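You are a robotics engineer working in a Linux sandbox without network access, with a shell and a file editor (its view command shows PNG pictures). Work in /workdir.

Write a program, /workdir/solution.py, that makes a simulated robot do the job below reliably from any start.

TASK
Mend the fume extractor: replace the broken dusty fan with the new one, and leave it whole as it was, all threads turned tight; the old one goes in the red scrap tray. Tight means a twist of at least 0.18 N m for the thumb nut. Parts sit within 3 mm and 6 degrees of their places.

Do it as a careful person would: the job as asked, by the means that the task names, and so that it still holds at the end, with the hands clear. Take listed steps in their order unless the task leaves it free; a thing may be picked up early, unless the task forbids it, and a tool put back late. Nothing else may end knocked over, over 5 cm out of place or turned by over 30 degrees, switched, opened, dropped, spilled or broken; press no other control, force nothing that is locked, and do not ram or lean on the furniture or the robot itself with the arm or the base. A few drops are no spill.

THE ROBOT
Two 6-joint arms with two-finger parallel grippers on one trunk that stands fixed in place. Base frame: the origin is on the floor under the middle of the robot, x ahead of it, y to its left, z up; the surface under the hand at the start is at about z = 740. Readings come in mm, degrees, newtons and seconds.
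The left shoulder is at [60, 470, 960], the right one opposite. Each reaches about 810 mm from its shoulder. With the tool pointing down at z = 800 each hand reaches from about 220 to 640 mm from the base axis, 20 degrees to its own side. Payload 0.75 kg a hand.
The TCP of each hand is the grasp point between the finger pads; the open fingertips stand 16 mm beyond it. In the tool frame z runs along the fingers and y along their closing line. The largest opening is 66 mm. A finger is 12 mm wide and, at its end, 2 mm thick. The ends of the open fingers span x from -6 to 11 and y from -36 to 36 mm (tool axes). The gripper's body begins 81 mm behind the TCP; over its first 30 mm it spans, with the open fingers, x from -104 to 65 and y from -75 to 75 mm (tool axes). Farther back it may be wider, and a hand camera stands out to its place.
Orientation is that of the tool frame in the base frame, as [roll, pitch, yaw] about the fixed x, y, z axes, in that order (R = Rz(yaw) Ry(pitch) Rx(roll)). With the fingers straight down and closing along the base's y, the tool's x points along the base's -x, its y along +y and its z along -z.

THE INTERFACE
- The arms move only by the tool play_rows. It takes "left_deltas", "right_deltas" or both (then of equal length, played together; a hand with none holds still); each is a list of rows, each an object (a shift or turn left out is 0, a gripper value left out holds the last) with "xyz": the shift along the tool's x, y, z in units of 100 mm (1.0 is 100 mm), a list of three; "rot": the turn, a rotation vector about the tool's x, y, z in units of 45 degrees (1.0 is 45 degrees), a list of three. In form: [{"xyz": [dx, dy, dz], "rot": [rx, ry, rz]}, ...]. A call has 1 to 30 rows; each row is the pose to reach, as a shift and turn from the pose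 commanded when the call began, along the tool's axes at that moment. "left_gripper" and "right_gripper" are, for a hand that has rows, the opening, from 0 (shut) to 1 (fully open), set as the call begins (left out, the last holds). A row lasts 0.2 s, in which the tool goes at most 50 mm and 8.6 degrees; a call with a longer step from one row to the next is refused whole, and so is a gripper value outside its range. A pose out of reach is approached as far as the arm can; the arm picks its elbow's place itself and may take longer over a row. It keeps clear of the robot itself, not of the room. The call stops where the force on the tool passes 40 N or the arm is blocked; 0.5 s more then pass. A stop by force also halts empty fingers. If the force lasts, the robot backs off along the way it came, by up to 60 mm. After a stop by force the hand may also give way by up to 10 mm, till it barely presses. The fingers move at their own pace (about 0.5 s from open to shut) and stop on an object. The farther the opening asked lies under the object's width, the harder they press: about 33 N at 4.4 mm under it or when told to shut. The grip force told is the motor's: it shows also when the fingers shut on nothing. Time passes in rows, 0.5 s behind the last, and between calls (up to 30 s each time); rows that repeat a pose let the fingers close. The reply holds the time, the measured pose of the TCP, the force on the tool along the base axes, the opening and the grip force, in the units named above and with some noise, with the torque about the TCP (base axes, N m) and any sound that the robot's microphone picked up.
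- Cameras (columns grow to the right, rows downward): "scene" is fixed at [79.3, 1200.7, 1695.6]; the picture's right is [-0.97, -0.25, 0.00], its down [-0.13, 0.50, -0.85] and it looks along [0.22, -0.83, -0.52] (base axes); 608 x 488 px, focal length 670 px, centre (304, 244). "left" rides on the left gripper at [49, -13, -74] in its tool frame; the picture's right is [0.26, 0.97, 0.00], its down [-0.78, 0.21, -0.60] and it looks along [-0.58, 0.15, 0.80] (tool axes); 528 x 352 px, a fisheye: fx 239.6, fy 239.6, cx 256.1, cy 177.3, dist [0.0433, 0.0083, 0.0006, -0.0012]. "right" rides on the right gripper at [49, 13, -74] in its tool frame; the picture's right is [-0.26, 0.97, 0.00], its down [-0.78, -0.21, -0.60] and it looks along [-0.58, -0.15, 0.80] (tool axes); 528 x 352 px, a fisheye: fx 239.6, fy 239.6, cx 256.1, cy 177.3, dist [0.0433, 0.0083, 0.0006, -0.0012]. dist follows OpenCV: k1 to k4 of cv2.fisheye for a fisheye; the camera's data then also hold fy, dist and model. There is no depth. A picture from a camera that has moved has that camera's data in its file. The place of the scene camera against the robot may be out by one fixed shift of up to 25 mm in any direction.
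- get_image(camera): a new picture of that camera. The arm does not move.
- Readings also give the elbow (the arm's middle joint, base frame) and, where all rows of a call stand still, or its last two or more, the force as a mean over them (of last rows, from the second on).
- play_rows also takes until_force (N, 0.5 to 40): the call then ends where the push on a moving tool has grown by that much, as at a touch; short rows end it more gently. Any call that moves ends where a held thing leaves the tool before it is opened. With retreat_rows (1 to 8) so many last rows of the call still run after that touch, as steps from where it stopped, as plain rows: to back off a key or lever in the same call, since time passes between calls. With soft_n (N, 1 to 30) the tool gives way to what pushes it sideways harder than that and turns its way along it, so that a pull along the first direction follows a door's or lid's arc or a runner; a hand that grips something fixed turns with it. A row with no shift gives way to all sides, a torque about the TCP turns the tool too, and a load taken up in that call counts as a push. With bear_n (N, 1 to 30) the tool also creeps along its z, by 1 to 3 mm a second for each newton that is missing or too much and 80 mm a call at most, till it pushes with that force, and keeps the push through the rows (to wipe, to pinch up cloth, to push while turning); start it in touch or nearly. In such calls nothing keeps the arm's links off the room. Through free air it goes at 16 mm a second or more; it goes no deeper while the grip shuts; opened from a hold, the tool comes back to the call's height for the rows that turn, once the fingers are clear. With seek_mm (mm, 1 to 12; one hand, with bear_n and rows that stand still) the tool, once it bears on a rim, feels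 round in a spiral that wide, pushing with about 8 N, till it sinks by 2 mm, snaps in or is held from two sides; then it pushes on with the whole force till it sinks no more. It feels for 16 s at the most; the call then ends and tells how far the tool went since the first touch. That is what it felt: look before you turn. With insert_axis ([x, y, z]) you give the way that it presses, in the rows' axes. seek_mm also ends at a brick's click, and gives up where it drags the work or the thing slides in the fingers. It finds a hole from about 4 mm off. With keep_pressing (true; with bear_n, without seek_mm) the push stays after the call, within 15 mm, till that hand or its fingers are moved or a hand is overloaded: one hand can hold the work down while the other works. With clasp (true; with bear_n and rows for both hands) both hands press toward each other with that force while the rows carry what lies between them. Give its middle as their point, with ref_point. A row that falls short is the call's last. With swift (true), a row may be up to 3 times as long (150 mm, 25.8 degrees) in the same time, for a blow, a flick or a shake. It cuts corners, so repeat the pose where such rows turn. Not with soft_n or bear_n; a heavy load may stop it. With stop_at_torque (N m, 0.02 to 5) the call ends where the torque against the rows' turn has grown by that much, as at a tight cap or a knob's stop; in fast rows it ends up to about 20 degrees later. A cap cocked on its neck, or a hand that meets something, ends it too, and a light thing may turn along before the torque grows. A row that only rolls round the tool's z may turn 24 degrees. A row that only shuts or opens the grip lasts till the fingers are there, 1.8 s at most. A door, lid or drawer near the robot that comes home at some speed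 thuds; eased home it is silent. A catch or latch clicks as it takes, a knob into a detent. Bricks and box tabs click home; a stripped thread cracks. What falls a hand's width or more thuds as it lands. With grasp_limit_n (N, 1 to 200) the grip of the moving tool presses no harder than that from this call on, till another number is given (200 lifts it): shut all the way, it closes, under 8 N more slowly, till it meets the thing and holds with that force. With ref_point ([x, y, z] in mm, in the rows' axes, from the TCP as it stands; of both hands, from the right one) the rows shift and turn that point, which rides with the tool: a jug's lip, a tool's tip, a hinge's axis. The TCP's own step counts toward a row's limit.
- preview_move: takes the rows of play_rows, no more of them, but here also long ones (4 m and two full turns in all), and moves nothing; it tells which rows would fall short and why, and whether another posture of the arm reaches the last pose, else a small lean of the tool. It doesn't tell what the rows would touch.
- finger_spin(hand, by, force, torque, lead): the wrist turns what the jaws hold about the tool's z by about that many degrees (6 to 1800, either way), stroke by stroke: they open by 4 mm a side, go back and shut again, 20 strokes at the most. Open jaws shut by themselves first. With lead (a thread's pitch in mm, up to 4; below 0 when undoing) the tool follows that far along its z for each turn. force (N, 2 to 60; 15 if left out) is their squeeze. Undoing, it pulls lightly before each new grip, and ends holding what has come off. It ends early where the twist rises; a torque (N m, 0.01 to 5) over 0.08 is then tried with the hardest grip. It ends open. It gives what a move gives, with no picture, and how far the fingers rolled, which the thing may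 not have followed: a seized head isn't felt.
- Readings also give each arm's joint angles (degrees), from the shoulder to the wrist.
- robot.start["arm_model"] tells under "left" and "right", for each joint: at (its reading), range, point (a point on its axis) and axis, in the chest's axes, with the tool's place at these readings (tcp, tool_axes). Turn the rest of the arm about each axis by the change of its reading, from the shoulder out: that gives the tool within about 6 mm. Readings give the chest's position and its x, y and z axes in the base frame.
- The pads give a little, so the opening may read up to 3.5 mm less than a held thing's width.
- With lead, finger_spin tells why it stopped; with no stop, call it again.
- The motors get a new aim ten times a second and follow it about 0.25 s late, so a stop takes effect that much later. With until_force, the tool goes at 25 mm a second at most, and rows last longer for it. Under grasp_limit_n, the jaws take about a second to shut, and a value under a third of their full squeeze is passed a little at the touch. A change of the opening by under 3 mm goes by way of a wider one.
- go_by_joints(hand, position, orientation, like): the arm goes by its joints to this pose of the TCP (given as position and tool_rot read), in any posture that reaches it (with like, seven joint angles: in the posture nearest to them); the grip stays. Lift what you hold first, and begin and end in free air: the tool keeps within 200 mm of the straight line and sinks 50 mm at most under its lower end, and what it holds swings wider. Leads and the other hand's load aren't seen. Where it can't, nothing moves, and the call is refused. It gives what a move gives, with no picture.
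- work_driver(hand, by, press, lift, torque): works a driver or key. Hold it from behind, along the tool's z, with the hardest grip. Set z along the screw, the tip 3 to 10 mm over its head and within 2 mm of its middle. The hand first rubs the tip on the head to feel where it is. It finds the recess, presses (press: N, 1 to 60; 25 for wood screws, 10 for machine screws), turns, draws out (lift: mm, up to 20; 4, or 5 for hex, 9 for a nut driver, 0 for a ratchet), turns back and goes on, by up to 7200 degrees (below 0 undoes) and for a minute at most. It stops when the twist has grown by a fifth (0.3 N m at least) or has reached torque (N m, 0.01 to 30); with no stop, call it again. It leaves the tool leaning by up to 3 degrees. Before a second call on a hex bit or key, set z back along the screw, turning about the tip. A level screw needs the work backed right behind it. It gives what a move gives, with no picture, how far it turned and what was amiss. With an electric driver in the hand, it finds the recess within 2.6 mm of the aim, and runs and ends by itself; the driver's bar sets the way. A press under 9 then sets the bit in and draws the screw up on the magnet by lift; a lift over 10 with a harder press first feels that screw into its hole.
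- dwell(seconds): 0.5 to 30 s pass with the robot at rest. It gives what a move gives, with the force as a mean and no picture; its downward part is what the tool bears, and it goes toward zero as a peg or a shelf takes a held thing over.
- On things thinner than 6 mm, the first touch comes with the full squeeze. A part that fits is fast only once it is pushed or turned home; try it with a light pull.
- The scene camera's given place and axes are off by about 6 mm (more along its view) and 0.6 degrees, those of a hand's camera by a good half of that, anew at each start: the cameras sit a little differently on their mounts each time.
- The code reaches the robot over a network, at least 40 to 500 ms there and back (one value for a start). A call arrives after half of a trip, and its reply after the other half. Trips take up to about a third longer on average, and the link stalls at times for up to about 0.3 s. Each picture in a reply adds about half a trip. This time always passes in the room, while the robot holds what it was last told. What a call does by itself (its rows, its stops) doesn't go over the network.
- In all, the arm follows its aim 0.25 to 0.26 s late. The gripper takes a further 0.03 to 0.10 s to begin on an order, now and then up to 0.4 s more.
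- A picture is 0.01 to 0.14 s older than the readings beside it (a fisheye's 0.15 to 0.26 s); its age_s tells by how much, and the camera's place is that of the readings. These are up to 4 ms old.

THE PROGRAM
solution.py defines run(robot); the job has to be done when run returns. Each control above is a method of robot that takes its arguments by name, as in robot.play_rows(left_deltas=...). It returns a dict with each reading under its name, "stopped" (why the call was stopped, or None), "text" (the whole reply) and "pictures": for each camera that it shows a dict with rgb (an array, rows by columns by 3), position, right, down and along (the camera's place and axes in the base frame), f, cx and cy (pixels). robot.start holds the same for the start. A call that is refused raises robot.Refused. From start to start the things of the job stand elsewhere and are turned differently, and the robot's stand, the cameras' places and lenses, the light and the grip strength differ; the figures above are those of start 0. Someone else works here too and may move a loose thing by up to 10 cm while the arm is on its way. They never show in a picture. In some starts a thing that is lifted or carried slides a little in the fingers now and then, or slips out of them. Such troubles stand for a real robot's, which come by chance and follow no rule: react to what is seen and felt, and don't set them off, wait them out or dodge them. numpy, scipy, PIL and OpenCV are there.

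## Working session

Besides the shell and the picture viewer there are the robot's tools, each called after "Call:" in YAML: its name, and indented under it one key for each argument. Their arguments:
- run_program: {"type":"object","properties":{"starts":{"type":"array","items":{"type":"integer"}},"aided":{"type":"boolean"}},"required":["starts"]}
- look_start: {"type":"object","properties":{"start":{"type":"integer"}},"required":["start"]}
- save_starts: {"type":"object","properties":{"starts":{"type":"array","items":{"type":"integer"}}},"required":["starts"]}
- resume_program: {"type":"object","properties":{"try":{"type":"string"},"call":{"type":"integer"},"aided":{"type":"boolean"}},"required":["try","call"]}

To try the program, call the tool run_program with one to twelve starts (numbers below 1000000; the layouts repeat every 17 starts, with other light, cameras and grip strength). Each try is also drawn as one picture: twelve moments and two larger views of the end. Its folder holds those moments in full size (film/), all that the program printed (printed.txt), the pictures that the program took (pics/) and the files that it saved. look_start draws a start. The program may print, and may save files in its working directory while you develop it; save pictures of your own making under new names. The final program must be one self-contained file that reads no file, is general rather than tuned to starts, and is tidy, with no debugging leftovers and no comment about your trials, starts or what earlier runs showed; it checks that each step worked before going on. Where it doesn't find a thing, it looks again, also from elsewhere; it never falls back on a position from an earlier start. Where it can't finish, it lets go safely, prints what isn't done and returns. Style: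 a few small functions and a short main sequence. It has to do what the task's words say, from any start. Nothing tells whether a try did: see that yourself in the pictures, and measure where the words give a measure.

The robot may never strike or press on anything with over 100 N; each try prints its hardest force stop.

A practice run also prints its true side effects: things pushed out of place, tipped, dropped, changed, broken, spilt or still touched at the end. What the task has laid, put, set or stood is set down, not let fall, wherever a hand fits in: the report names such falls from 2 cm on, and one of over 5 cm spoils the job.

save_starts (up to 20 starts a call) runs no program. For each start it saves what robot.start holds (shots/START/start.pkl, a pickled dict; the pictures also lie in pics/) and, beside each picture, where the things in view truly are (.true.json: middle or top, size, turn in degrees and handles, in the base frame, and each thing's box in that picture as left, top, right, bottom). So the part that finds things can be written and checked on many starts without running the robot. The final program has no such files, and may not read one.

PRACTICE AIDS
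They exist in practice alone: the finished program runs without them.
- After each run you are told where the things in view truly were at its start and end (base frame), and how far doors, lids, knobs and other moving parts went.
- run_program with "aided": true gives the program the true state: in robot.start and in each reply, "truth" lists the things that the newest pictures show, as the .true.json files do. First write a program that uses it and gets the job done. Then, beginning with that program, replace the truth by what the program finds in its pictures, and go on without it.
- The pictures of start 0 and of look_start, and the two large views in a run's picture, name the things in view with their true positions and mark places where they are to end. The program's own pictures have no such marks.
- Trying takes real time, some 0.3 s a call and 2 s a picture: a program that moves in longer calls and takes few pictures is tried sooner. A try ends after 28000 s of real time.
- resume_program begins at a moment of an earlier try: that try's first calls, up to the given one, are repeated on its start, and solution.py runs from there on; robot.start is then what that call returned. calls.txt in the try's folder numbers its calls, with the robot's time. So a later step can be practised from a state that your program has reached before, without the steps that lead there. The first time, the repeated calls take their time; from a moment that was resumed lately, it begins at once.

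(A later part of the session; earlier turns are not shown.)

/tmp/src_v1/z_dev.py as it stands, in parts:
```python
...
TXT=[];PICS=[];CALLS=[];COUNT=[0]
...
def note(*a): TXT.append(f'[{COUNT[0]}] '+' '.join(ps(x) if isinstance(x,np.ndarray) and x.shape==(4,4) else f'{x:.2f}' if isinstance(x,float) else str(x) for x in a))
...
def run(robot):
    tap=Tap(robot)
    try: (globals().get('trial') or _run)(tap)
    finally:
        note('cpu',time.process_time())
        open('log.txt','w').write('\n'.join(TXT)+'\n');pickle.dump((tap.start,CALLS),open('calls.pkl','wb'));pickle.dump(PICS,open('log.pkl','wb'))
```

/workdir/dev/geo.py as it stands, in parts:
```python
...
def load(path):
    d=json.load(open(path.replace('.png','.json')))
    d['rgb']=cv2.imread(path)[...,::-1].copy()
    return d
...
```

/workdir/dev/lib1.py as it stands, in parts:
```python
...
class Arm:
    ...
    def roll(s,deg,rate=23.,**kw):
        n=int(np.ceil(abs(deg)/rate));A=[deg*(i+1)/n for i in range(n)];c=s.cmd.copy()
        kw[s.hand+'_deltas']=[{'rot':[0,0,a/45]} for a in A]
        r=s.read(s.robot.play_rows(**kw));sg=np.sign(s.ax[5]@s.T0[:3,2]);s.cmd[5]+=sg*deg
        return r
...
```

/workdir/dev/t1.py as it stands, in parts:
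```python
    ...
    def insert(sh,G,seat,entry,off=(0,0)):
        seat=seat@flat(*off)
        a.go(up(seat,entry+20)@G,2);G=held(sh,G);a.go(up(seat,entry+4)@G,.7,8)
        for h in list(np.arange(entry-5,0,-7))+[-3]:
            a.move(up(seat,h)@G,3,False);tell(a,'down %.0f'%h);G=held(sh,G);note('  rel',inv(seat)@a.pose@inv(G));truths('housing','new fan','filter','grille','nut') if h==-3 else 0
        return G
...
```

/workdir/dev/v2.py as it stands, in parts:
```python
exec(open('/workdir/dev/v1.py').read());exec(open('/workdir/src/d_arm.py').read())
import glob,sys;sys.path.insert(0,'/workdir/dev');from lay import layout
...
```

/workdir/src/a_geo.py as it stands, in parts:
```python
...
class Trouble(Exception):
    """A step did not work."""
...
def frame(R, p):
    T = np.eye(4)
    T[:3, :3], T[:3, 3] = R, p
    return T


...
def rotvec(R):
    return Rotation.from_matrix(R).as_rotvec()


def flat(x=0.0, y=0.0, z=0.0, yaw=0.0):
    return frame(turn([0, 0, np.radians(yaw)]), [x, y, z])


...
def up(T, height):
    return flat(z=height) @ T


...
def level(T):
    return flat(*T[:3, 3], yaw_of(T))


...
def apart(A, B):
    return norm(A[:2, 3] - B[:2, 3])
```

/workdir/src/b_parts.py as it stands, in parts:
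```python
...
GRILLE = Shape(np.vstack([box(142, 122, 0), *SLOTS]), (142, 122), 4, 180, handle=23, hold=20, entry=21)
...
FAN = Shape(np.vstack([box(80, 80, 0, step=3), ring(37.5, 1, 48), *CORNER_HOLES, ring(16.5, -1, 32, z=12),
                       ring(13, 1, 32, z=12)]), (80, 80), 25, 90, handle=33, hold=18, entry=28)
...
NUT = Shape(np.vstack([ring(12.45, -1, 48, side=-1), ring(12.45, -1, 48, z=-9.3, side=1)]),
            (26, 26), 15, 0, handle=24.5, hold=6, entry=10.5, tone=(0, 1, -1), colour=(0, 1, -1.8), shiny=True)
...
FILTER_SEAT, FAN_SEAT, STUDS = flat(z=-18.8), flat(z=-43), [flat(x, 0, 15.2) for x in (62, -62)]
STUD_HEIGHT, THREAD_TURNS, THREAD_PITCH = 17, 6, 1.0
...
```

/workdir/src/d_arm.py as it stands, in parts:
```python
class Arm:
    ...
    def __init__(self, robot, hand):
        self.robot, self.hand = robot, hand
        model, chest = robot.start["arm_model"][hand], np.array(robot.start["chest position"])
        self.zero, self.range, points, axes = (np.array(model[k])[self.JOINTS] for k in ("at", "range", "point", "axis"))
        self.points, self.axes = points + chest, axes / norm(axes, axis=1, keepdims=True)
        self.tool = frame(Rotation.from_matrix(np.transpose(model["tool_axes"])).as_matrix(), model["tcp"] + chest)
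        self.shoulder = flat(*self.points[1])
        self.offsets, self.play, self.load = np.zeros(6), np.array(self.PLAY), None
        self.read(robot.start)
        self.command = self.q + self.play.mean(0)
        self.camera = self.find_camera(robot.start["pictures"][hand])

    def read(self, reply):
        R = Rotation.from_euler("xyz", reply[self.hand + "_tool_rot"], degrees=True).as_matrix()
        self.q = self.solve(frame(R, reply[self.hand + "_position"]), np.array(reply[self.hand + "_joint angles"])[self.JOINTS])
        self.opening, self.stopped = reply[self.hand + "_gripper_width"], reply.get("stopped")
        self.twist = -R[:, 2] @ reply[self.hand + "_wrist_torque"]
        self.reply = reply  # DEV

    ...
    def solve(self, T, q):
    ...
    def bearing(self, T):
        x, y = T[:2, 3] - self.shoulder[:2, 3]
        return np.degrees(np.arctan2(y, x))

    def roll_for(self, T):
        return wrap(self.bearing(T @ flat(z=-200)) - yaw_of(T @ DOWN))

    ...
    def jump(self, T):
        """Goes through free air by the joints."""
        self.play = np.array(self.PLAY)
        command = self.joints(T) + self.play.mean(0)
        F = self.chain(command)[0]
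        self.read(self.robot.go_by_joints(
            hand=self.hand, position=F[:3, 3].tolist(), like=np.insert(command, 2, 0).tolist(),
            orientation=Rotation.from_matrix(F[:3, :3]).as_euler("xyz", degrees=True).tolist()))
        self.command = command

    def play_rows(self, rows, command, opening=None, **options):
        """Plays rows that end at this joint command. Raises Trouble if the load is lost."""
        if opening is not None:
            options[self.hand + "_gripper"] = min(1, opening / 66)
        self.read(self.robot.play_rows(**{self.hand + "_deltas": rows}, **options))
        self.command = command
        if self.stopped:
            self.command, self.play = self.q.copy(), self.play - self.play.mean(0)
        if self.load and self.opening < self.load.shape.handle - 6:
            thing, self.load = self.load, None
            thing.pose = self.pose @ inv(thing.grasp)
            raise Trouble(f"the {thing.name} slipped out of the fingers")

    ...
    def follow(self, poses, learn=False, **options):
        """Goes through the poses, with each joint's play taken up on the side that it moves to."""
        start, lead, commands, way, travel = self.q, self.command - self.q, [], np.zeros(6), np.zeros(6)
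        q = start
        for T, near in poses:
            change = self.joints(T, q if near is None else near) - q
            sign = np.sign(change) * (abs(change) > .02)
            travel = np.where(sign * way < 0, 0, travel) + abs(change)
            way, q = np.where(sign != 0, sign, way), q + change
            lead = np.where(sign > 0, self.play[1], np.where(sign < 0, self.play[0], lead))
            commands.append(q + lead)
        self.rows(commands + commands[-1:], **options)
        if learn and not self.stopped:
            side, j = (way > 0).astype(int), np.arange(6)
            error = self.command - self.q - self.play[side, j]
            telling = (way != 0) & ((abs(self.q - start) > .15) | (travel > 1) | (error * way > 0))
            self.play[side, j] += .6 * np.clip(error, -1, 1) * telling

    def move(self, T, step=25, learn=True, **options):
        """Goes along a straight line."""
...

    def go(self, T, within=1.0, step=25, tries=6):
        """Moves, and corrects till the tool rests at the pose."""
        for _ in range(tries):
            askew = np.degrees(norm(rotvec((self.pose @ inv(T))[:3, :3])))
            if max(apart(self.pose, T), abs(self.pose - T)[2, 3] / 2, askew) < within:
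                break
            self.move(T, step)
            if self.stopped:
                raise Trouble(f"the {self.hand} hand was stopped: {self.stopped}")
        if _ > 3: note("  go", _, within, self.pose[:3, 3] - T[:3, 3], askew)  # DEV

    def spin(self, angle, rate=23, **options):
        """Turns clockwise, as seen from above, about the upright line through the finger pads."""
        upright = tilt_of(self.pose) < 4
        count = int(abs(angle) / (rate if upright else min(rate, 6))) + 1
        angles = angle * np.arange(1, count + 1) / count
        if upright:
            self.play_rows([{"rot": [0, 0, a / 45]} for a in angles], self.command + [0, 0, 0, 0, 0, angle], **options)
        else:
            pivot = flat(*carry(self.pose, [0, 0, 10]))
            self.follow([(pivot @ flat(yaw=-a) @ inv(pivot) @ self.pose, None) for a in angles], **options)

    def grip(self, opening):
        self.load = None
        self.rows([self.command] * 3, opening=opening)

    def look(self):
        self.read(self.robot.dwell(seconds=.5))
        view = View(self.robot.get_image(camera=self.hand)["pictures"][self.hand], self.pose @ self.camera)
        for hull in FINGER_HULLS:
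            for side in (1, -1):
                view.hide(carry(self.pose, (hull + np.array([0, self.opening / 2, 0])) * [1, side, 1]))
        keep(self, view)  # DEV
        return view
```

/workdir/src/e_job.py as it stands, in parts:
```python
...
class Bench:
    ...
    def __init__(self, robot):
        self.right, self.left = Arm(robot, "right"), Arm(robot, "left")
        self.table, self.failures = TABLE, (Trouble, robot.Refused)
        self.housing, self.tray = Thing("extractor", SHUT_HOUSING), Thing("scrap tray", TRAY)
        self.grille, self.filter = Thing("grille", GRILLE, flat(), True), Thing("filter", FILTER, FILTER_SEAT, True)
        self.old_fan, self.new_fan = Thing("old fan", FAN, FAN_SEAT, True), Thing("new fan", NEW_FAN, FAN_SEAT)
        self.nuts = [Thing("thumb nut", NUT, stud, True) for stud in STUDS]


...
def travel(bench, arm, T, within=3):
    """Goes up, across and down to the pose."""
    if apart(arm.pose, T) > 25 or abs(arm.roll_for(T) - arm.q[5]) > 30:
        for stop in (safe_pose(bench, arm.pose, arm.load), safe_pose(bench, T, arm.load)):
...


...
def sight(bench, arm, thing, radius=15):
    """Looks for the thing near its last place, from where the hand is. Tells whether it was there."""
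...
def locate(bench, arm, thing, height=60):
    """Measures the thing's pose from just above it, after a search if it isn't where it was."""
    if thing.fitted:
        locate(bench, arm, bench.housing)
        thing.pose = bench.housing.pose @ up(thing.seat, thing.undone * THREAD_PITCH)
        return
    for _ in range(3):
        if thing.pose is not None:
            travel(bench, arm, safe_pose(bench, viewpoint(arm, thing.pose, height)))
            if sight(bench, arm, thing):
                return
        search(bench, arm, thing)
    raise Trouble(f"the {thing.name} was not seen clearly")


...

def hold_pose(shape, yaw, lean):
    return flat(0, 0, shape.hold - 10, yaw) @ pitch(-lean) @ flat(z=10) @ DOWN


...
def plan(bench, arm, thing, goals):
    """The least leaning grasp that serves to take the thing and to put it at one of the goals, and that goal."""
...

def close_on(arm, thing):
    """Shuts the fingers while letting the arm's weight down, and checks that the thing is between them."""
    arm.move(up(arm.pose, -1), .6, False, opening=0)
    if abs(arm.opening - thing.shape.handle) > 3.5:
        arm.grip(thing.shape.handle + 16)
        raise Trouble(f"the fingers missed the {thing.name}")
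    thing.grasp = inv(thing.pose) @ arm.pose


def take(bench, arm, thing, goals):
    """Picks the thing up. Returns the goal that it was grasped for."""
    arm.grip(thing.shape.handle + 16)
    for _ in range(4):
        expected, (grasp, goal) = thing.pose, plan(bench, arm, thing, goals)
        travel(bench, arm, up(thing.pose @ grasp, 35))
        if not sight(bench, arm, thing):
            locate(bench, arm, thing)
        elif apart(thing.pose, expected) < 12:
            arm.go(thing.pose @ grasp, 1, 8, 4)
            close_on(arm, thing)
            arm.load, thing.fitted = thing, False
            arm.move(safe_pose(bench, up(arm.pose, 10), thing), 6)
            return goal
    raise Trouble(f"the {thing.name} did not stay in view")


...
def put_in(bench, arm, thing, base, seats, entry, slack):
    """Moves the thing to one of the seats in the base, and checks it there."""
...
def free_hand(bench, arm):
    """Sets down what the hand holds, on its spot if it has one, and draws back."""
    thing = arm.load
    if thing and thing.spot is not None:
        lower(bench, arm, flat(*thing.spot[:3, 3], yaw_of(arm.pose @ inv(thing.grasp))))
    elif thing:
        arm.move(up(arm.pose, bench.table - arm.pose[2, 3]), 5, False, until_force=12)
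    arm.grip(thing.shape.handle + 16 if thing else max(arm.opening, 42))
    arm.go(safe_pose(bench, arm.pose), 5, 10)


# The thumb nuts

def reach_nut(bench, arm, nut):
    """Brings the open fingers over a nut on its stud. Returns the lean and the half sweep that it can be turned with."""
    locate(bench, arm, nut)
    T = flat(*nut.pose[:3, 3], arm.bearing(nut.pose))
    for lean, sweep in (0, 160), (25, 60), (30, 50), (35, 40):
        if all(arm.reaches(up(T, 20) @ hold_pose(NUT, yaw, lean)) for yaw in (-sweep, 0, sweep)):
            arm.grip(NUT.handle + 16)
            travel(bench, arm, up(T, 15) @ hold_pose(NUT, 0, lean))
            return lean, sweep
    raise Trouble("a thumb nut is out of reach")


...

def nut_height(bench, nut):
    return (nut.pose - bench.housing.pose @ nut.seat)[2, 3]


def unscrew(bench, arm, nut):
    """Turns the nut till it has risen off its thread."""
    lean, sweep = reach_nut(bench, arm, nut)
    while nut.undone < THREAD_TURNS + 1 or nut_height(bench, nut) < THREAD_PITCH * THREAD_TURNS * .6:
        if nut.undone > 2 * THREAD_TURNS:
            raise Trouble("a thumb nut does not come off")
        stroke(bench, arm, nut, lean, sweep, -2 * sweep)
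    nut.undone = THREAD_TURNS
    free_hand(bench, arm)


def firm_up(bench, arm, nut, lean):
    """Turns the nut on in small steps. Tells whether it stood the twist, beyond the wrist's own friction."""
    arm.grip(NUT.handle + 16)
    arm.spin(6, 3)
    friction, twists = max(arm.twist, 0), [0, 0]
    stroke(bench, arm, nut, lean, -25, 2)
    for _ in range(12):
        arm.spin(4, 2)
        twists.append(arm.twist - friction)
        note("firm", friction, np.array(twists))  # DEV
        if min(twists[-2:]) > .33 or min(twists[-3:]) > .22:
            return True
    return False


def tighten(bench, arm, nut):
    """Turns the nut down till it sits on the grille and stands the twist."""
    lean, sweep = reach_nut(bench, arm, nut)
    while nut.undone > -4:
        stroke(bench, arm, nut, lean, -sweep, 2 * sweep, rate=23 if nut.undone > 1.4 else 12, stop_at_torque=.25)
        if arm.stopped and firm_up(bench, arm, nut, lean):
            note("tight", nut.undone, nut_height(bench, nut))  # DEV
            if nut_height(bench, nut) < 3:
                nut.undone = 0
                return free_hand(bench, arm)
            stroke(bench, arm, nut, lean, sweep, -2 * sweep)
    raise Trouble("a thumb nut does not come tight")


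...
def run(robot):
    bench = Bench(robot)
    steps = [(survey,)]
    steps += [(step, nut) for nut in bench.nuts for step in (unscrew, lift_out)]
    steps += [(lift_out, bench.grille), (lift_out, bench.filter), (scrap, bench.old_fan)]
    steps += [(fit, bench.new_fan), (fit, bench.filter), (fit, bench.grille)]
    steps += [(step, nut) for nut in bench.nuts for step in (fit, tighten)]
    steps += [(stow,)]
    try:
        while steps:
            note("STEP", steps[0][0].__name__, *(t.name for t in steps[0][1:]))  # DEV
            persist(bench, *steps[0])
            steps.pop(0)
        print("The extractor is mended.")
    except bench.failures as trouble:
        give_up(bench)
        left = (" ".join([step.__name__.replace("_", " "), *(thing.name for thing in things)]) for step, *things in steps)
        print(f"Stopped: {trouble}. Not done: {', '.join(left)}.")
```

```bash
cd /workdir; cat > /tmp/sub.py <<'E'
def sub(p,*pairs):
    p='/workdir/'+p;s=open(p).read()
    for a,b in pairs:
        assert a in s,(p,a)
        s=s.replace(a,b)
    open(p,'w').write(s)
def between(p,a,b,new):
    p='/workdir/'+p;s=open(p).read();i=s.index(a);j=s.index(b,i) if b else len(s)
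    open(p,'w').write(s[:i]+new+s[j:])
E
python3 - <<'E'
exec(open('/tmp/sub.py').read())
sub('src/d_arm.py',
('''        self.zero, self.range, points, axes = (np.array(model[k])[self.JOINTS] for k in ("at", "range", "point", "axis"))
        self.points, self.axes = points + chest, axes / norm(axes, axis=1, keepdims=True)
''','''        zero, points, axes = (np.array(model[k])[self.JOINTS] for k in ("at", "point", "axis"))
        # The left arm's joints are counted in the same sense as those of the right one.
        self.signs = np.array([-1, 1, 1, -1, 1, -1]) if hand == "left" else np.ones(6)
        self.zero, self.points, self.axes = zero * self.signs, points + chest, axes * (self.signs / norm(axes, axis=1))[:, None]
'''),
('''        self.q = self.solve(frame(R, reply[self.hand + "_position"]), np.array(reply[self.hand + "_joint angles"])[self.JOINTS])
''','''        angles = np.array(reply[self.hand + "_joint angles"])[self.JOINTS] * self.signs
        self.q = self.solve(frame(R, reply[self.hand + "_position"]), angles)
'''),
("np.insert(command, 2, 0)","np.insert(command * self.signs, 2, 0)"),
("        self.play = np.array(self.PLAY)\n        command","        command"),
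('''        if self.stopped:
            self.command, self.play = self.q.copy(), self.play - self.play.mean(0)
''','''        if reason := self.stopped:
            self.jump(self.pose)    # A stop shifts the robot's own command; this makes it known again.
            self.stopped = reason
'''),
('''            self.play[side, j] += .6 * np.clip(error, -1, 1) * telling
''','''            LAGS.append((self.hand, self.q, way, abs(self.q - start), self.command - self.q, self.load and self.load.name))  # DEV
            self.play[side, j] += .6 * np.clip(error, -1, 1) * telling
'''),
('''    def go(self, T, within=1.0, step=25, tries=6):
        """Moves, and corrects till the tool rests at the pose."""
        for _ in range(tries):
            askew = np.degrees(norm(rotvec((self.pose @ inv(T))[:3, :3])))
            if max(apart(self.pose, T), abs(self.pose - T)[2, 3] / 2, askew) < within:
                break
''','''    def miss(self, T):
        """How far the tool is off the pose, in mm or degrees, with height counting half."""
        askew = np.degrees(norm(rotvec((self.pose @ inv(T))[:3, :3])))
        return max(apart(self.pose, T), abs(self.pose - T)[2, 3] / 2, askew)

    def go(self, T, within=1.0, step=25):
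        """Moves, and corrects till the tool rests at the pose."""
        for _ in range(6):
            if self.miss(T) < within:
                break
'''),
("self.pose[:3, 3] - T[:3, 3], askew)  # DEV","self.pose[:3, 3] - T[:3, 3], self.miss(T))  # DEV"))
between('src/d_arm.py','    def spin(','    def look(','''    def spin(self, angle, rate=23, **options):
        """Rolls the wrist: clockwise, as seen from above."""
        count = int(abs(angle) / rate) + 1
        rows = [{"rot": [0, 0, angle * (i + 1) / count / 45]} for i in range(count)]
        self.play_rows(rows, self.command + [0, 0, 0, 0, 0, angle], **options)

    def grip(self, opening):
        self.load = None
        self.rows([self.command] * 4, opening=opening)

    def sink(self):
        """Lets the arm's weight down, so that it follows what it holds rather than lifts it."""
        self.rows([np.r_[self.command[0], self.q[1:3] + self.play[1, 1:3], self.command[3:]]])

''')
sub('src/z_dev.py',("TXT=[];","LAGS=[];TXT=[];"),("pickle.dump(PICS,open('log.pkl','wb'))","pickle.dump(PICS,open('log.pkl','wb'));pickle.dump(LAGS,open('lags.pkl','wb'))"))
between('src/e_job.py','def close_on(','def take(','''def close_on(arm, thing, T):
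    """Goes down to the pose and shuts the fingers, and checks that the thing is between them."""
    arm.go(T, 1.2, 7)
    note("  grip at", (arm.pose - T)[:3, 3], arm.command - arm.q)  # DEV
    if arm.miss(T) > 3:
        raise Trouble(f"the hand did not get to the {thing.name}")
    arm.grip(0)
    if abs(arm.opening - thing.shape.handle) > 3.5:
        raise Trouble(f"the fingers missed the {thing.name}")
    thing.grasp = inv(thing.pose) @ arm.pose


''')
sub('src/e_job.py',('''            arm.go(thing.pose @ grasp, 1, 8, 4)
            close_on(arm, thing)
''','''            close_on(arm, thing, thing.pose @ grasp)
'''),("max(arm.opening, 42)","max(arm.opening, FAN.handle + 16)"),
('''def hold_pose(shape, yaw, lean):''','''def hold_pose(shape, yaw, lean=0):'''),
("        self.nuts = [","        self.drawn = np.zeros(3)    # how far the extractor has been slid from its place\n        self.nuts = ["))
between('src/e_job.py','# The thumb nuts','def nut_height','''def slide(bench, arm, shift):
    """Slides the shut extractor over the table by the grille's knob."""
    housing = bench.housing
    goal = flat(*shift) @ housing.pose
    for _ in range(4):
        if apart(housing.pose, goal) < 8:
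            return
        start, grasp = housing.pose, plan(bench, arm, housing, [goal])[0]
        arm.grip(GRILLE.handle + 16)
        travel(bench, arm, up(start @ grasp, 25))
        if sight(bench, arm, housing):
            close_on(arm, housing, housing.pose @ grasp)
            arm.move(up(goal, 2) @ housing.grasp, 5, False)
            arm.sink()
            housing.pose = level(arm.pose @ inv(housing.grasp))
            bench.drawn += (housing.pose - start)[:3, 3] * [1, 1, 0]
            free_hand(bench, arm)
        locate(bench, arm, housing)
    raise Trouble("the extractor does not slide")


def draw_near(bench, arm):
    """Slides the extractor toward the arm if an upright hand cannot get well to both of its nuts."""
    def stretch(T):
        return max(apart(T @ stud, arm.shoulder) for stud in STUDS)

    def crowding(T):
        return sum(max(0, GRILLE.radius + other.shape.radius - apart(T, other.pose))
                   for other in (bench.tray, bench.new_fan, *bench.nuts) if other.pose is not None and not other.fitted)

    locate(bench, arm, bench.housing)
    pose = bench.housing.pose
    if stretch(pose) > 570:
        shifts = [flat(x, y) for x in range(-200, 50, 5) for y in range(-200, 50, 5) if stretch(flat(x, y) @ pose) < 545]
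        if not shifts:
            raise Trouble("the extractor is out of reach")
        slide(bench, arm, min(shifts, key=lambda S: norm(S[:2, 3]) + 3 * crowding(S @ pose))[:3, 3])


def put_back(bench, arm):
    locate(bench, arm, bench.housing)
    slide(bench, arm, -bench.drawn)


# The thumb nuts

def nut_grasp(bench, arm, nut, roll):
    """The tool's pose on a nut that sits on its stud, with the wrist at this roll."""
    height = (bench.housing.pose @ nut.seat)[2, 3] + THREAD_PITCH * np.clip(nut.undone, 0, THREAD_TURNS)
    return flat(*nut.pose[:2, 3], height) @ hold_pose(NUT, arm.bearing(nut.pose) - roll)


def reach_nut(bench, arm, nut):
    draw_near(bench, arm)
    nut.pose = bench.housing.pose @ up(nut.seat, THREAD_PITCH * max(0, nut.undone))
    arm.grip(NUT.handle + 16)
    travel(bench, arm, up(nut_grasp(bench, arm, nut, 0), 10))


def stroke(bench, arm, nut, start, angle, **options):
    """Takes the nut anew, with the wrist's roll at start, and turns it by the angle."""
    arm.grip(NUT.handle + 16)
    arm.go(up(nut_grasp(bench, arm, nut, arm.roll_for(arm.pose)), 10), 3, 8)
    arm.spin(start - arm.roll_for(arm.pose))
    if not sight(bench, arm, nut, 8):
        raise Trouble("a thumb nut is not where it was")
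    close_on(arm, nut, nut_grasp(bench, arm, nut, start))
    if angle > 0:
        arm.sink()
    arm.spin(angle, **options)
    nut.undone -= (arm.roll_for(arm.pose) - start) / 360
    note("stroke", nut.undone, arm.twist, arm.stopped, arm.pose[:3, 3], arm.command - arm.q)  # DEV


''')
sub('src/e_job.py',("lean, sweep = reach_nut(","reach_nut("),("nut, lean, sweep, -2 * sweep)","nut, SWEEP, -2 * SWEEP)"),("nut, lean, -sweep, 2 * sweep,","nut, -SWEEP, 2 * SWEEP,"),("nut, lean, -25","nut, -25"),("nut, lean)","nut)"),
("# The thumb nuts\n","# The thumb nuts\n\nSWEEP = 158     # the wrist's roll to either side\n\n"),
("steps += [(stow,)]","steps += [(put_back,), (stow,)]"),
('''    locate(bench, arm, bench.housing)
    put_in(bench, arm, thing, bench.housing''','''    if thing in bench.nuts:
        draw_near(bench, arm)
    else:
        locate(bench, arm, bench.housing)
    put_in(bench, arm, thing, bench.housing'''))
E
dev/mk.sh - && echo ok
```

```text
ok
```

Call:
run_program:
  starts: [1,2,3,14]
  aided: true

```text
start 1: the program ran to its end; ended at 1271 s after 750 calls; force stops 0; side effects: none; picture: runs/020_start1/film.png
truly, at the start (base frame, mm): extractor housing middle [323.0, -176.0, 789.0], turned -64.0 degrees; new fan middle [471.0, -381.0, 758.0], turned 13.0 degrees; carbon filter middle [323.0, -176.0, 805.0], turned -64.0 degrees; extractor grille middle [323.0, -176.0, 828.0], turned -64.0 degrees; thumb nut middle [296.0, -120.0, 829.0], turned -64.0 degrees; thumb nut middle [350.0, -232.0, 829.0], turned -64.0 degrees; scrap top [408.0, 173.0, 744.0], turned -68.0 degrees; red scrap tray middle [408.0, 173.0, 755.0], turned -68.0 degrees; leaflet middle [643.0, -118.0, 873.0], turned -90.0 degrees; green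 plug middle [384.0, 396.0, 746.0], turned -90.0 degrees
truly, at the end (base frame, mm): extractor housing middle [321.0, -176.0, 789.0], turned -65.0 degrees; carbon filter middle [322.0, -176.0, 805.0], turned -64.0 degrees; extractor grille middle [321.0, -177.0, 828.0], turned -65.0 degrees; thumb nut middle [295.0, -120.0, 829.0], turned -92.0 degrees; thumb nut middle [348.0, -232.0, 829.0], turned -102.0 degrees; broken dusty fan middle [410.0, 173.0, 762.0], turned -68.0 degrees; scrap top [408.0, 173.0, 744.0], turned -68.0 degrees; red scrap tray middle [408.0, 173.0, 755.0], turned -68.0 degrees
The extractor is mended.

start 2: the program ran to its end; ended at 1335 s after 785 calls; force stops 0; side effects: none; picture: runs/020_start2/film.png
truly, at the start (base frame, mm): extractor housing middle [565.0, -243.0, 789.0], turned -95.0 degrees; new fan middle [380.0, -409.0, 758.0], turned 162.0 degrees; carbon filter middle [565.0, -243.0, 805.0], turned -95.0 degrees; extractor grille middle [565.0, -243.0, 828.0], turned -95.0 degrees; thumb nut middle [570.0, -181.0, 829.0], turned -95.0 degrees; thumb nut middle [560.0, -304.0, 829.0], turned -95.0 degrees; scrap top [482.0, -3.0, 744.0], turned -84.0 degrees; red scrap tray middle [482.0, -3.0, 755.0], turned -84.0 degrees; green plug middle [484.0, 346.0, 746.0], turned -90.0 degrees
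truly, at the end (base frame, mm): extractor housing middle [550.0, -236.0, 789.0], turned -100.0 degrees; new fan middle [550.0, -236.0, 772.0], turned 170.0 degrees; carbon filter middle [550.0, -236.0, 805.0], turned -100.0 degrees; extractor grille middle [550.0, -236.0, 828.0], turned -100.0 degrees; thumb nut middle [561.0, -175.0, 829.0], turned -140.0 degrees; thumb nut middle [540.0, -297.0, 829.0], turned -132.0 degrees; broken dusty fan middle [481.0, 2.0, 762.0], turned -85.0 degrees; scrap top [482.0, -3.0, 744.0], turned -85.0 degrees; yellow plug middle [484.0, 460.0, 746.0], turned -90.0 degrees; green plug middle [484.0, 346.0, 746.0], turned -90.0 degrees
The extractor is mended.

start 3: the program ran to its end; ended at 1198 s after 829 calls; force stops 0; side effects: none; picture: runs/020_start3/film.png
truly, at the start (base frame, mm): extractor housing middle [294.0, -76.0, 789.0], turned -36.0 degrees; new fan middle [495.0, -62.0, 758.0], turned 90.0 degrees; carbon filter middle [294.0, -76.0, 805.0], turned -36.0 degrees; extractor grille middle [294.0, -76.0, 828.0], turned -36.0 degrees; thumb nut middle [244.0, -39.0, 829.0], turned -36.0 degrees; thumb nut middle [344.0, -113.0, 829.0], turned -36.0 degrees; scrap top [489.0, 250.0, 744.0], turned -70.0 degrees; red scrap tray middle [489.0, 250.0, 755.0], turned -70.0 degrees
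truly, at the end (base frame, mm): extractor housing middle [292.0, -77.0, 789.0], turned -36.0 degrees; new fan middle [292.0, -76.0, 772.0], turned 144.0 degrees; carbon filter middle [291.0, -77.0, 805.0], turned -36.0 degrees; extractor grille middle [292.0, -77.0, 828.0], turned -36.0 degrees; thumb nut middle [242.0, -40.0, 829.0], turned -71.0 degrees; thumb nut middle [342.0, -113.0, 829.0], turned -78.0 degrees; broken dusty fan middle [493.0, 254.0, 762.0], turned 19.0 degrees; scrap top [489.0, 250.0, 744.0], turned -70.0 degrees; red scrap tray middle [489.0, 250.0, 755.0], turned -70.0 degrees
The extractor is mended.

start 14: the program ran to its end; ended at 1219 s after 856 calls; force stops 0; side effects: none; picture: runs/020_start14/film.png
truly, at the start (base frame, mm): extractor housing middle [500.0, -86.0, 789.0], turned -92.0 degrees; new fan middle [397.0, -340.0, 758.0], turned 73.0 degrees; carbon filter middle [500.0, -86.0, 805.0], turned -92.0 degrees; extractor grille middle [500.0, -86.0, 828.0], turned -92.0 degrees; thumb nut middle [502.0, -24.0, 829.0], turned -92.0 degrees; thumb nut middle [498.0, -148.0, 829.0], turned -92.0 degrees; scrap top [493.0, 142.0, 744.0], turned -91.0 degrees; red scrap tray middle [493.0, 142.0, 755.0], turned -91.0 degrees; green plug middle [384.0, 396.0, 746.0], turned -90.0 degrees; leaflet middle [700.0, -110.0, 873.0], turned -83.0 degrees
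truly, at the end (base frame, mm): extractor housing middle [489.0, -88.0, 789.0], turned -87.0 degrees; carbon filter middle [488.0, -87.0, 805.0], turned -87.0 degrees; extractor grille middle [489.0, -87.0, 828.0], turned -87.0 degrees; thumb nut middle [486.0, -26.0, 829.0], turned -116.0 degrees; thumb nut middle [492.0, -150.0, 829.0], turned -108.0 degrees; broken dusty fan middle [495.0, 141.0, 762.0], turned -1.0 degrees; scrap top [493.0, 142.0, 744.0], turned -91.0 degrees; green plug middle [384.0, 396.0, 746.0], turned -90.0 degrees; yellow plug middle [384.0, 510.0, 746.0], turned -90.0 degrees
The extractor is mended.
```

```bash
cd /workdir; cat > dev/sum.sh <<'E'
#!/bin/bash
for d in /workdir/runs/$1*; do echo "== $(basename $d) $(cat $d/printed.txt | head -c 200)"; grep "TROUBLE\|  go \|>>\|tight \|search\|placed" $d/log.txt | grep -v "torque grew" | awk -F'[][]' '$2>45' | cut -c1-${2:-130} | head -${3:-40}; done
E
chmod +x dev/sum.sh; dev/sum.sh 020
```

```text
== 020_start1 The extractor is mended.
[389] search scrap tray [404.71 176.4  769.25] yaw -68.4 tilt 0.0 0.78
[418] placed old fan [2.07 2.61 0.46] yaw 0.1 tilt 0.0
[453] placed new fan [ 0.34  0.45 -0.43] yaw 0.2 tilt 0.0
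[482] placed filter [-0.19  0.58  0.49] yaw 0.0 tilt 0.0
[511] placed grille [ 0.22 -0.62 -0.25] yaw -0.1 tilt 0.0
[540] placed thumb nut [ 0.13 -0.06 -0.46] yaw -0.3 tilt 0.0
[628] tight -0.08 0.49
[651]   go 4 0.73 [0.47 0.32 0.9 ] 0.57
[659] placed thumb nut [-0.87 -0.17  0.58] yaw -0.5 tilt 0.0
[744] tight -0.10 0.46
== 020_start14 The extractor is mended.
[47] search scrap tray [504.52 136.71 770.83] yaw 88.7 tilt 0.0 0.46
[276]   >> play_rows ['heard: thud', 'stopped in row 8 (right hand): the held thing left the tool; the commanded pose is now the m
[277] TROUBLE the thumb nut slipped out of the fingers
[299] search thumb nut [ 497.77 -464.24  761.45] yaw 59.8 tilt 8.4 0.79
[477] placed old fan [-1.99  1.44  1.29] yaw -0.0 tilt 0.0
[501]   go 4 0.73 [ 0.04 -0.25 -0.68] 0.34
[511] placed new fan [-0.53 -0.43 -0.19] yaw -0.5 tilt 0.0
[535]   go 5 0.73 [ 0.05  0.91 -0.76] 0.91
[545] placed filter [0.25 0.31 0.31] yaw -0.0 tilt 0.0
[573] placed grille [-0.23 -0.54  0.43] yaw -0.2 tilt 0.0
[594]   go 4 0.73 [-0.25  0.22 -1.35] 0.67
[627] placed thumb nut [ 0.44  1.27 -0.49] yaw -0.2 tilt 0.0
[715] tight -0.07 0.35
[738]   go 4 0.73 [ 0.28 -0.38  0.66] 0.47
[746] placed thumb nut [-0.47 -0.67 -1.76] yaw -0.3 tilt 0.0
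[837] tight -0.09 -1.10
== 020_start2 The extractor is mended.
[191]   go 5 1.20 [-0.04  0.68  0.97] 0.68
[283] TROUBLE there is no room for the grille
[369] search scrap tray [488.61  -1.18 765.11] yaw -85.2 tilt 0.0 0.79
[369] TROUBLE row 1 steps farther than a row can; nothing moved
[402] placed old fan [-5.15 -3.48  3.82] yaw -0.9 tilt 0.0
[436] placed new fan [-0.31  0.27 -0.06] yaw -0.7 tilt 0.0
[466] placed filter [0.17 0.03 0.46] yaw -0.0 tilt 0.0
[492]   go 5 0.73 [-0.23 -0.38 -2.56] 1.28
[501] placed grille [-0.43  0.14  0.08] yaw -0.2 tilt 0.0
[522]   go 4 0.73 [-0.24 -0.05 -0.99] 0.49
[530] placed thumb nut [ 1.16 -0.67 -0.51] yaw 0.4 tilt 0.0
[616] tight -0.10 0.30
[632] search thumb nut [ 311.65 -288.27  783.4 ] yaw -89.7 tilt 0.0 0.94
[662] placed thumb nut [ 0.42 -0.84  0.12] yaw 0.3 tilt 0.0
[764] tight -0.15 0.50
== 020_start3 The extractor is mended.
[47] search scrap tray [480.5  260.39 764.24] yaw -69.9 tilt 0.0 0.53
[118]   go 5 1.20 [0.46 0.34 0.19] 0.57
[157]   go 4 1.20 [-0.41 -0.38 -1.93] 0.96
[410] placed old fan [5.05 3.03 1.5 ] yaw -0.9 tilt 0.0
[438]   go 5 0.73 [ 0.26 -0.43  0.55] 0.50
[456] placed new fan [ 1.12 -0.17 -0.69] yaw -0.0 tilt 0.0
[479]   go 5 0.73 [ 0.55  0.41 -0.58] 0.69
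[489] placed filter [-0.17  1.07  0.18] yaw -0.1 tilt 0.0
[516]   go 5 0.73 [0.65 1.14 0.76] 1.31
[560] placed grille [-2.36  0.93 -1.36] yaw 0.0 tilt 0.0
[583]   go 5 0.73 [ 0.65 -0.33  0.5 ] 0.73
[591] placed thumb nut [ 0.01 -0.7  -0.02] yaw -0.7 tilt 0.0
[692] tight -0.15 -0.45
[717]   go 4 0.73 [-0.45 -0.32 -0.81] 0.55
[734] placed thumb nut [-1.6   0.25  1.01] yaw -0.0 tilt 0.0
[823] tight -0.10 2.17
```

```bash
cd /workdir; show(){ awk -F'[][]' -v a=$2 -v b=$3 '$2>=a&&$2<=b' runs/$1/log.txt | cut -c1-${4:-170}; echo; }; show 020_start2 30 62; show 020_start2 225 300; show 020_start2 355 402; show 020_start2 600 662; show 020_start2 735 790; show 020_start14 255 335;  show 020_start3 489 560
```

```text
[32] search scrap tray [493.7    2.24 774.01] yaw 5.3 tilt 0.0 0.58
[35] confirm scrap tray [474.21 -12.79 770.32] yaw 4.8 tilt 0.0 0.53
[35] STEP unscrew thumb nut
[38] sight extractor [ 564.62 -242.6   821.38] yaw -95.7 tilt 0.0 0.86
[38] plan extractor 0 roll -0.09 0.22 [ 524.62 -257.6   821.38] yaw -95.7 tilt 0.0
[42] sight extractor [ 564.73 -242.63  821.44] yaw -95.8 tilt 0.0 0.84
[43]   grip at [-0.77  0.28 -0.05] [-0.12 -0.02 -0.46 -0.05  0.19 -0.11]
[51] sight extractor [ 529.1  -255.98  820.76] yaw -96.9 tilt 0.0 0.86
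[58] sight thumb nut [ 522.67 -317.18  836.73] yaw -97.0 tilt 0.0 0.79
[61]   grip at [-0.9  -0.34 -0.43] [ 0.1  -2.67  0.07  0.01 -0.02 -0.1 ]

[225] stroke 6.13 -0.00 None [ 537.73 -186.16  847.99] [ 0.12 -0.03 -0.46  0.2   0.34 -0.72]
[230] sight thumb nut [ 537.53 -185.92  841.55] yaw -97.2 tilt 0.0 0.75
[231]   grip at [-0.07  0.4   0.53] [ 0.11 -0.14 -0.24 -0.13  0.19  0.09]
[233] stroke 7.01 0.01 None [ 537.92 -185.86  848.36] [ 0.05 -0.18 -0.24  0.22  0.29 -0.79]
[235] STEP lift_out thumb nut
[248] park thumb nut [ 336.  -220.   754.5] yaw 0.0 tilt 0.0
[251] sight extractor [ 525.92 -247.09  821.21] yaw -100.1 tilt 0.0 0.87
[252] plan thumb nut 0 roll -4.16 -2.87 [ 336.  -220.   754.5] yaw -90.0 tilt 0.0
[255] sight thumb nut [ 537.35 -186.24  842.09] yaw -100.0 tilt 0.0 0.79
[256]   grip at [-0.21  0.1  -0.86] [ 0.02 -0.22 -0.22  0.21  0.26 -0.38]
[262]   held [-0.27 -0.02 -3.78] yaw -135.1 tilt 3.0 0.77
[266]   held [-2.36  0.33 -0.99] yaw -135.0 tilt 4.5 0.82
[266] lowered thumb nut [ 1.37 -2.37  3.48] yaw 0.2 tilt 2.1
[270] sight thumb nut [ 335.52 -220.15  756.28] yaw -89.7 tilt 0.0 0.73
[270] STEP lift_out grille
[283] TROUBLE there is no room for the grille
[297] park grille [ 360.  -572.   743.5] yaw 0.0 tilt 0.0
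[300] sight extractor [ 525.92 -246.96  821.  ] yaw -100.1 tilt 0.0 0.88

[358] sight filter [ 508.67 -460.5   750.5 ] yaw 179.9 tilt 0.0 0.77
[358] STEP scrap old fan
[363] sight extractor [ 522.78 -247.93  821.19] yaw -99.3 tilt 0.0 0.75
[366] sight scrap tray [472.67 -12.92 770.19] yaw 4.8 tilt 0.0 0.44
[369] search scrap tray [488.61  -1.18 765.11] yaw -85.2 tilt 0.0 0.79
[369] TROUBLE row 1 steps farther than a row can; nothing moved
[375] sight extractor [ 523.2  -247.62  821.2 ] yaw -99.4 tilt 0.0 0.77
[378] sight scrap tray [486.53  -2.15 765.22] yaw -85.0 tilt 0.0 0.69
[379] plan old fan 16 roll -11.26 -2.63 [486.53  -2.15 764.22] yaw -85.0 tilt 0.0
[383] sight old fan [ 522.91 -247.86  778.44] yaw -99.2 tilt 0.0 0.78
[384]   grip at [0.92 0.08 0.48] [ 0.02 -0.13  0.2   0.57 -0.15 -0.48]
[389] sight scrap tray [486.     1.76 765.55] yaw -84.8 tilt 0.0 0.86
[393]   held [ -3.83   0.2  -17.48] yaw -135.3 tilt 16.5 0.71
[398]   held [ -3.92   0.17 -17.44] yaw -135.3 tilt 17.4 0.74
[398] lowered old fan [-0.57  2.17  4.42] yaw -0.5 tilt 0.3
[402] sight old fan [482.62   2.67 768.04] yaw -85.9 tilt 0.0 0.77
[402] placed old fan [-5.15 -3.48  3.82] yaw -0.9 tilt 0.0

[600]   >> play_rows ['stopped in row 27 (right hand): the torque grew by the amount asked; the commanded pose is now the measured one']
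[601] stroke -0.10 0.01 stopped in row 27 (right hand): the torque grew by the amount asked; the commanded pose is now the measured one [ 511.2  -309.89  840.95] [-0.06 -
[608] sight thumb nut [ 510.88 -309.74  836.6 ] yaw -99.7 tilt 0.0 0.77
[609]   grip at [-0.65 -0.41 -0.32] [ 0.12 -0.34  0.15 -0.08 -0.23  0.03]
[612] stroke -0.10 0.36 None [ 510.4  -310.58  841.64] [ 0.1  -0.3   0.09  0.12 -0.09  1.52]
[613] firm 0 [0.   0.   0.33]
[614] firm 0 [0.   0.   0.33 0.13]
[615] firm 0 [0.   0.   0.33 0.13 0.48]
[616] firm 0 [0.   0.   0.33 0.13 0.48 0.56]
[616] tight -0.10 0.30
[618] STEP fit thumb nut
[621] sight extractor [ 522.15 -247.86  820.89] yaw -100.2 tilt 0.0 0.84
[622] plan thumb nut 0 roll -3.14 -3.90 [ 533.15 -186.84  842.09] yaw -100.2 tilt 0.0
[626] sight thumb nut [ 335.52 -220.15  756.28] yaw -89.7 tilt 0.0 0.00
[629] sight thumb nut [ 335.52 -220.15  756.28] yaw -89.7 tilt 0.0 0.00
[632] search thumb nut [ 311.65 -288.27  783.4 ] yaw -89.7 tilt 0.0 0.94
[635] confirm thumb nut [ 309.68 -294.26  770.8 ] yaw -89.7 tilt 13.3 0.96
[638] sight thumb nut [ 313.43 -293.18  761.44] yaw -92.5 tilt 0.0 0.92
[638] plan thumb nut 0 roll -7.60 -3.90 [ 533.15 -186.84  842.09] yaw -100.2 tilt 0.0
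[641] sight thumb nut [ 313.96 -293.12  757.57] yaw -92.4 tilt 0.0 0.67
[643]   grip at [-0.82 -0.28 -1.18] [ 0.19 -1.95  0.13 -0.08 -0.42  0.01]
[648] sight extractor [ 522.33 -249.31  821.01] yaw -100.2 tilt 0.0 0.87
[651]   held [ 2.42 -0.07 -7.87] yaw -134.5 tilt 2.6 0.91
[658]   held [ 2.33 -0.22 -7.85] yaw -134.4 tilt 4.8 0.94
[658] lowered thumb nut [ 0.48 -0.18  0.06] yaw 0.2 tilt 2.2
[662] sight thumb nut [ 532.26 -187.1   842.2 ] yaw -100.0 tilt 0.0 0.85
[662] placed thumb nut [ 0.42 -0.84  0.12] yaw 0.3 tilt 0.0
[662] STEP tighten thumb nut

[738] sight thumb nut [ 533.78 -187.26  836.63] yaw -100.3 tilt 0.0 0.79
[741]   grip at [-0.26 -0.16 -0.1 ] [-0.2  -2.94  0.13  0.25 -0.04 -0.  ]
[744]   >> play_rows ['stopped in row 3 (right hand): the torque grew by the amount asked; the commanded pose is now the measured one']
[745] stroke -0.14 0.06 stopped in row 3 (right hand): the torque grew by the amount asked; the commanded pose is now the measured one [ 532.75 -186.89  842.55] [ 0.03 -1
[752] sight thumb nut [ 529.1  -187.56  836.89] yaw -100.3 tilt 0.0 0.79
[755]   grip at [-0.16 -0.95 -2.07] [-0.13 -2.72 -0.25  0.13 -0.09 -0.09]
[758] stroke -0.15 0.05 None [ 528.75 -188.81  840.24] [-0.08 -0.51  0.16  0.03  0.06  0.27]
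[759] firm 0.03 [0.   0.   0.13]
[760] firm 0.03 [0.   0.   0.13 0.12]
[761] firm 0.03 [0.   0.   0.13 0.12 0.21]
[762] firm 0.03 [0.   0.   0.13 0.12 0.21 0.25]
[763] firm 0.03 [0.   0.   0.13 0.12 0.21 0.25 0.29]
[764] firm 0.03 [0.   0.   0.13 0.12 0.21 0.25 0.29 0.36]
[764] tight -0.15 0.50
[766] STEP put_back
[769] sight extractor [ 520.39 -248.25  820.87] yaw -98.9 tilt 0.0 0.85
[769] plan extractor 0 roll 4.61 4.23 [ 556.51 -234.84  820.87] yaw -98.9 tilt 0.0
[773] sight extractor [ 520.4  -248.1   821.22] yaw -99.0 tilt 0.0 0.83
[775]   grip at [-0.52 -0.29 -0.27] [-0.16 -0.14 -1.1   0.15  0.33 -0.16]
[783] sight extractor [ 549.93 -235.97  821.03] yaw -100.5 tilt 0.0 0.87
[783] STEP stow
[784] cpu 31.64

[261] park thumb nut [ 500.   -464.    754.43] yaw 0.0 tilt 0.0
[264] sight extractor [ 442.22 -148.42  821.22] yaw 89.5 tilt 0.0 0.73
[265] plan thumb nut 0 roll 4.64 0.74 [ 500.   -464.    754.43] yaw 60.0 tilt 0.0
[269] sight thumb nut [ 442.58 -209.5   840.06] yaw 89.6 tilt 0.0 0.71
[272]   grip at [ 0.73 -0.25  1.22] [-0.17 -2.14 -0.17  0.2   0.09 -0.12]
[276]   >> play_rows ['heard: thud', 'stopped in row 8 (right hand): the held thing left the tool; the commanded pose is now the measured one']
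[277] TROUBLE the thumb nut slipped out of the fingers
[292] park thumb nut [ 512.   -384.    754.43] yaw 0.0 tilt 0.0
[296] sight thumb nut [ 490.62 -462.1   776.83] yaw 62.5 tilt 0.0 0.35
[299] search thumb nut [ 497.77 -464.24  761.45] yaw 59.8 tilt 8.4 0.79
[302] confirm thumb nut [ 501.47 -464.74  750.5 ] yaw 59.9 tilt 0.0 0.81
[305] sight thumb nut [ 501.62 -464.33  750.92] yaw 59.8 tilt 0.0 0.79
[306] plan thumb nut 0 roll 0.86 10.73 [ 512.   -384.    754.43] yaw 60.0 tilt 0.0
[309] sight thumb nut [ 501.05 -464.16  752.55] yaw 59.8 tilt 0.0 0.65
[311]   grip at [-0.09  0.01 -0.73] [ 0.06 -2.09 -0.69 -0.06  0.08  0.34]
[317]   held [ 0.33 -0.44 -7.64] yaw 60.3 tilt 2.7 0.88
[321]   held [-0.04 -0.3  -6.98] yaw 60.4 tilt 3.2 0.79
[321] lowered thumb nut [-0.32  0.3  -0.83] yaw 0.2 tilt 1.2
[325] sight thumb nut [ 511.45 -384.09  753.72] yaw 60.3 tilt 0.0 0.69
[325] STEP lift_out grille

[489] sight filter [284.26 -68.92 801.75] yaw -36.8 tilt 0.0 0.79
[489] placed filter [-0.17  1.07  0.18] yaw -0.1 tilt 0.0
[489] STEP fit grille
[493] sight extractor [283.99 -69.24 820.43] yaw -36.7 tilt 0.0 0.80
[494] plan grille 0 roll -7.15 7.52 [283.99 -69.24 820.43] yaw -36.7 tilt 0.0
[498] sight grille [ 470.75 -296.89  739.78] yaw -60.0 tilt 0.0 0.88
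[499]   grip at [-0.58 -0.36  0.88] [ 0.04  0.   -0.29  0.42  0.02 -0.56]
[504] sight extractor [285.86 -72.25 821.57] yaw -36.3 tilt 0.0 0.63
[507] sight extractor [285.9  -71.6  820.95] yaw -36.9 tilt 0.0 0.66
[510]   held [  1.14  -0.01 -20.5 ] yaw -89.5 tilt 0.2 0.76
[516]   go 5 0.73 [0.65 1.14 0.76] 1.31
[519]   held [  1.15  -0.   -20.47] yaw -89.6 tilt 0.2 0.75
[519] lowered grille [-0.59  1.96 18.65] yaw 0.2 tilt 0.4
[522]   held [  1.13  -0.02 -20.51] yaw -89.6 tilt 0.1 0.70
[528]   held [  1.01  -0.   -20.44] yaw -89.5 tilt 0.4 0.74
[528] lowered grille [-0.69  1.97 18.63] yaw 0.0 tilt 0.3
[531]   held [  1.04  -0.02 -20.53] yaw -89.5 tilt 0.4 0.74
[536]   held [  1.07  -0.02 -20.47] yaw -89.5 tilt 0.4 0.74
[536] lowered grille [-0.49 -0.44 18.52] yaw 0.1 tilt 0.3
[539]   held [  1.06  -0.04 -20.55] yaw -89.6 tilt 0.6 0.72
[544]   held [  0.99   0.01 -20.36] yaw -89.5 tilt 0.4 0.77
[544] lowered grille [ 0.46  2.17 18.66] yaw 0.1 tilt 0.5
[548]   held [  0.99  -0.04 -20.49] yaw -89.5 tilt 0.7 0.71
[556]   held [  0.92   0.02 -20.38] yaw -89.5 tilt 1.0 0.77
[556] lowered grille [-2.76  0.91 -1.59] yaw 0.1 tilt 0.2
[560] sight grille [284.51 -70.1  820.21] yaw -36.2 tilt 0.0 0.87
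[560] placed grille [-2.36  0.93 -1.36] yaw 0.0 tilt 0.0
[560] STEP fit thumb nut
```

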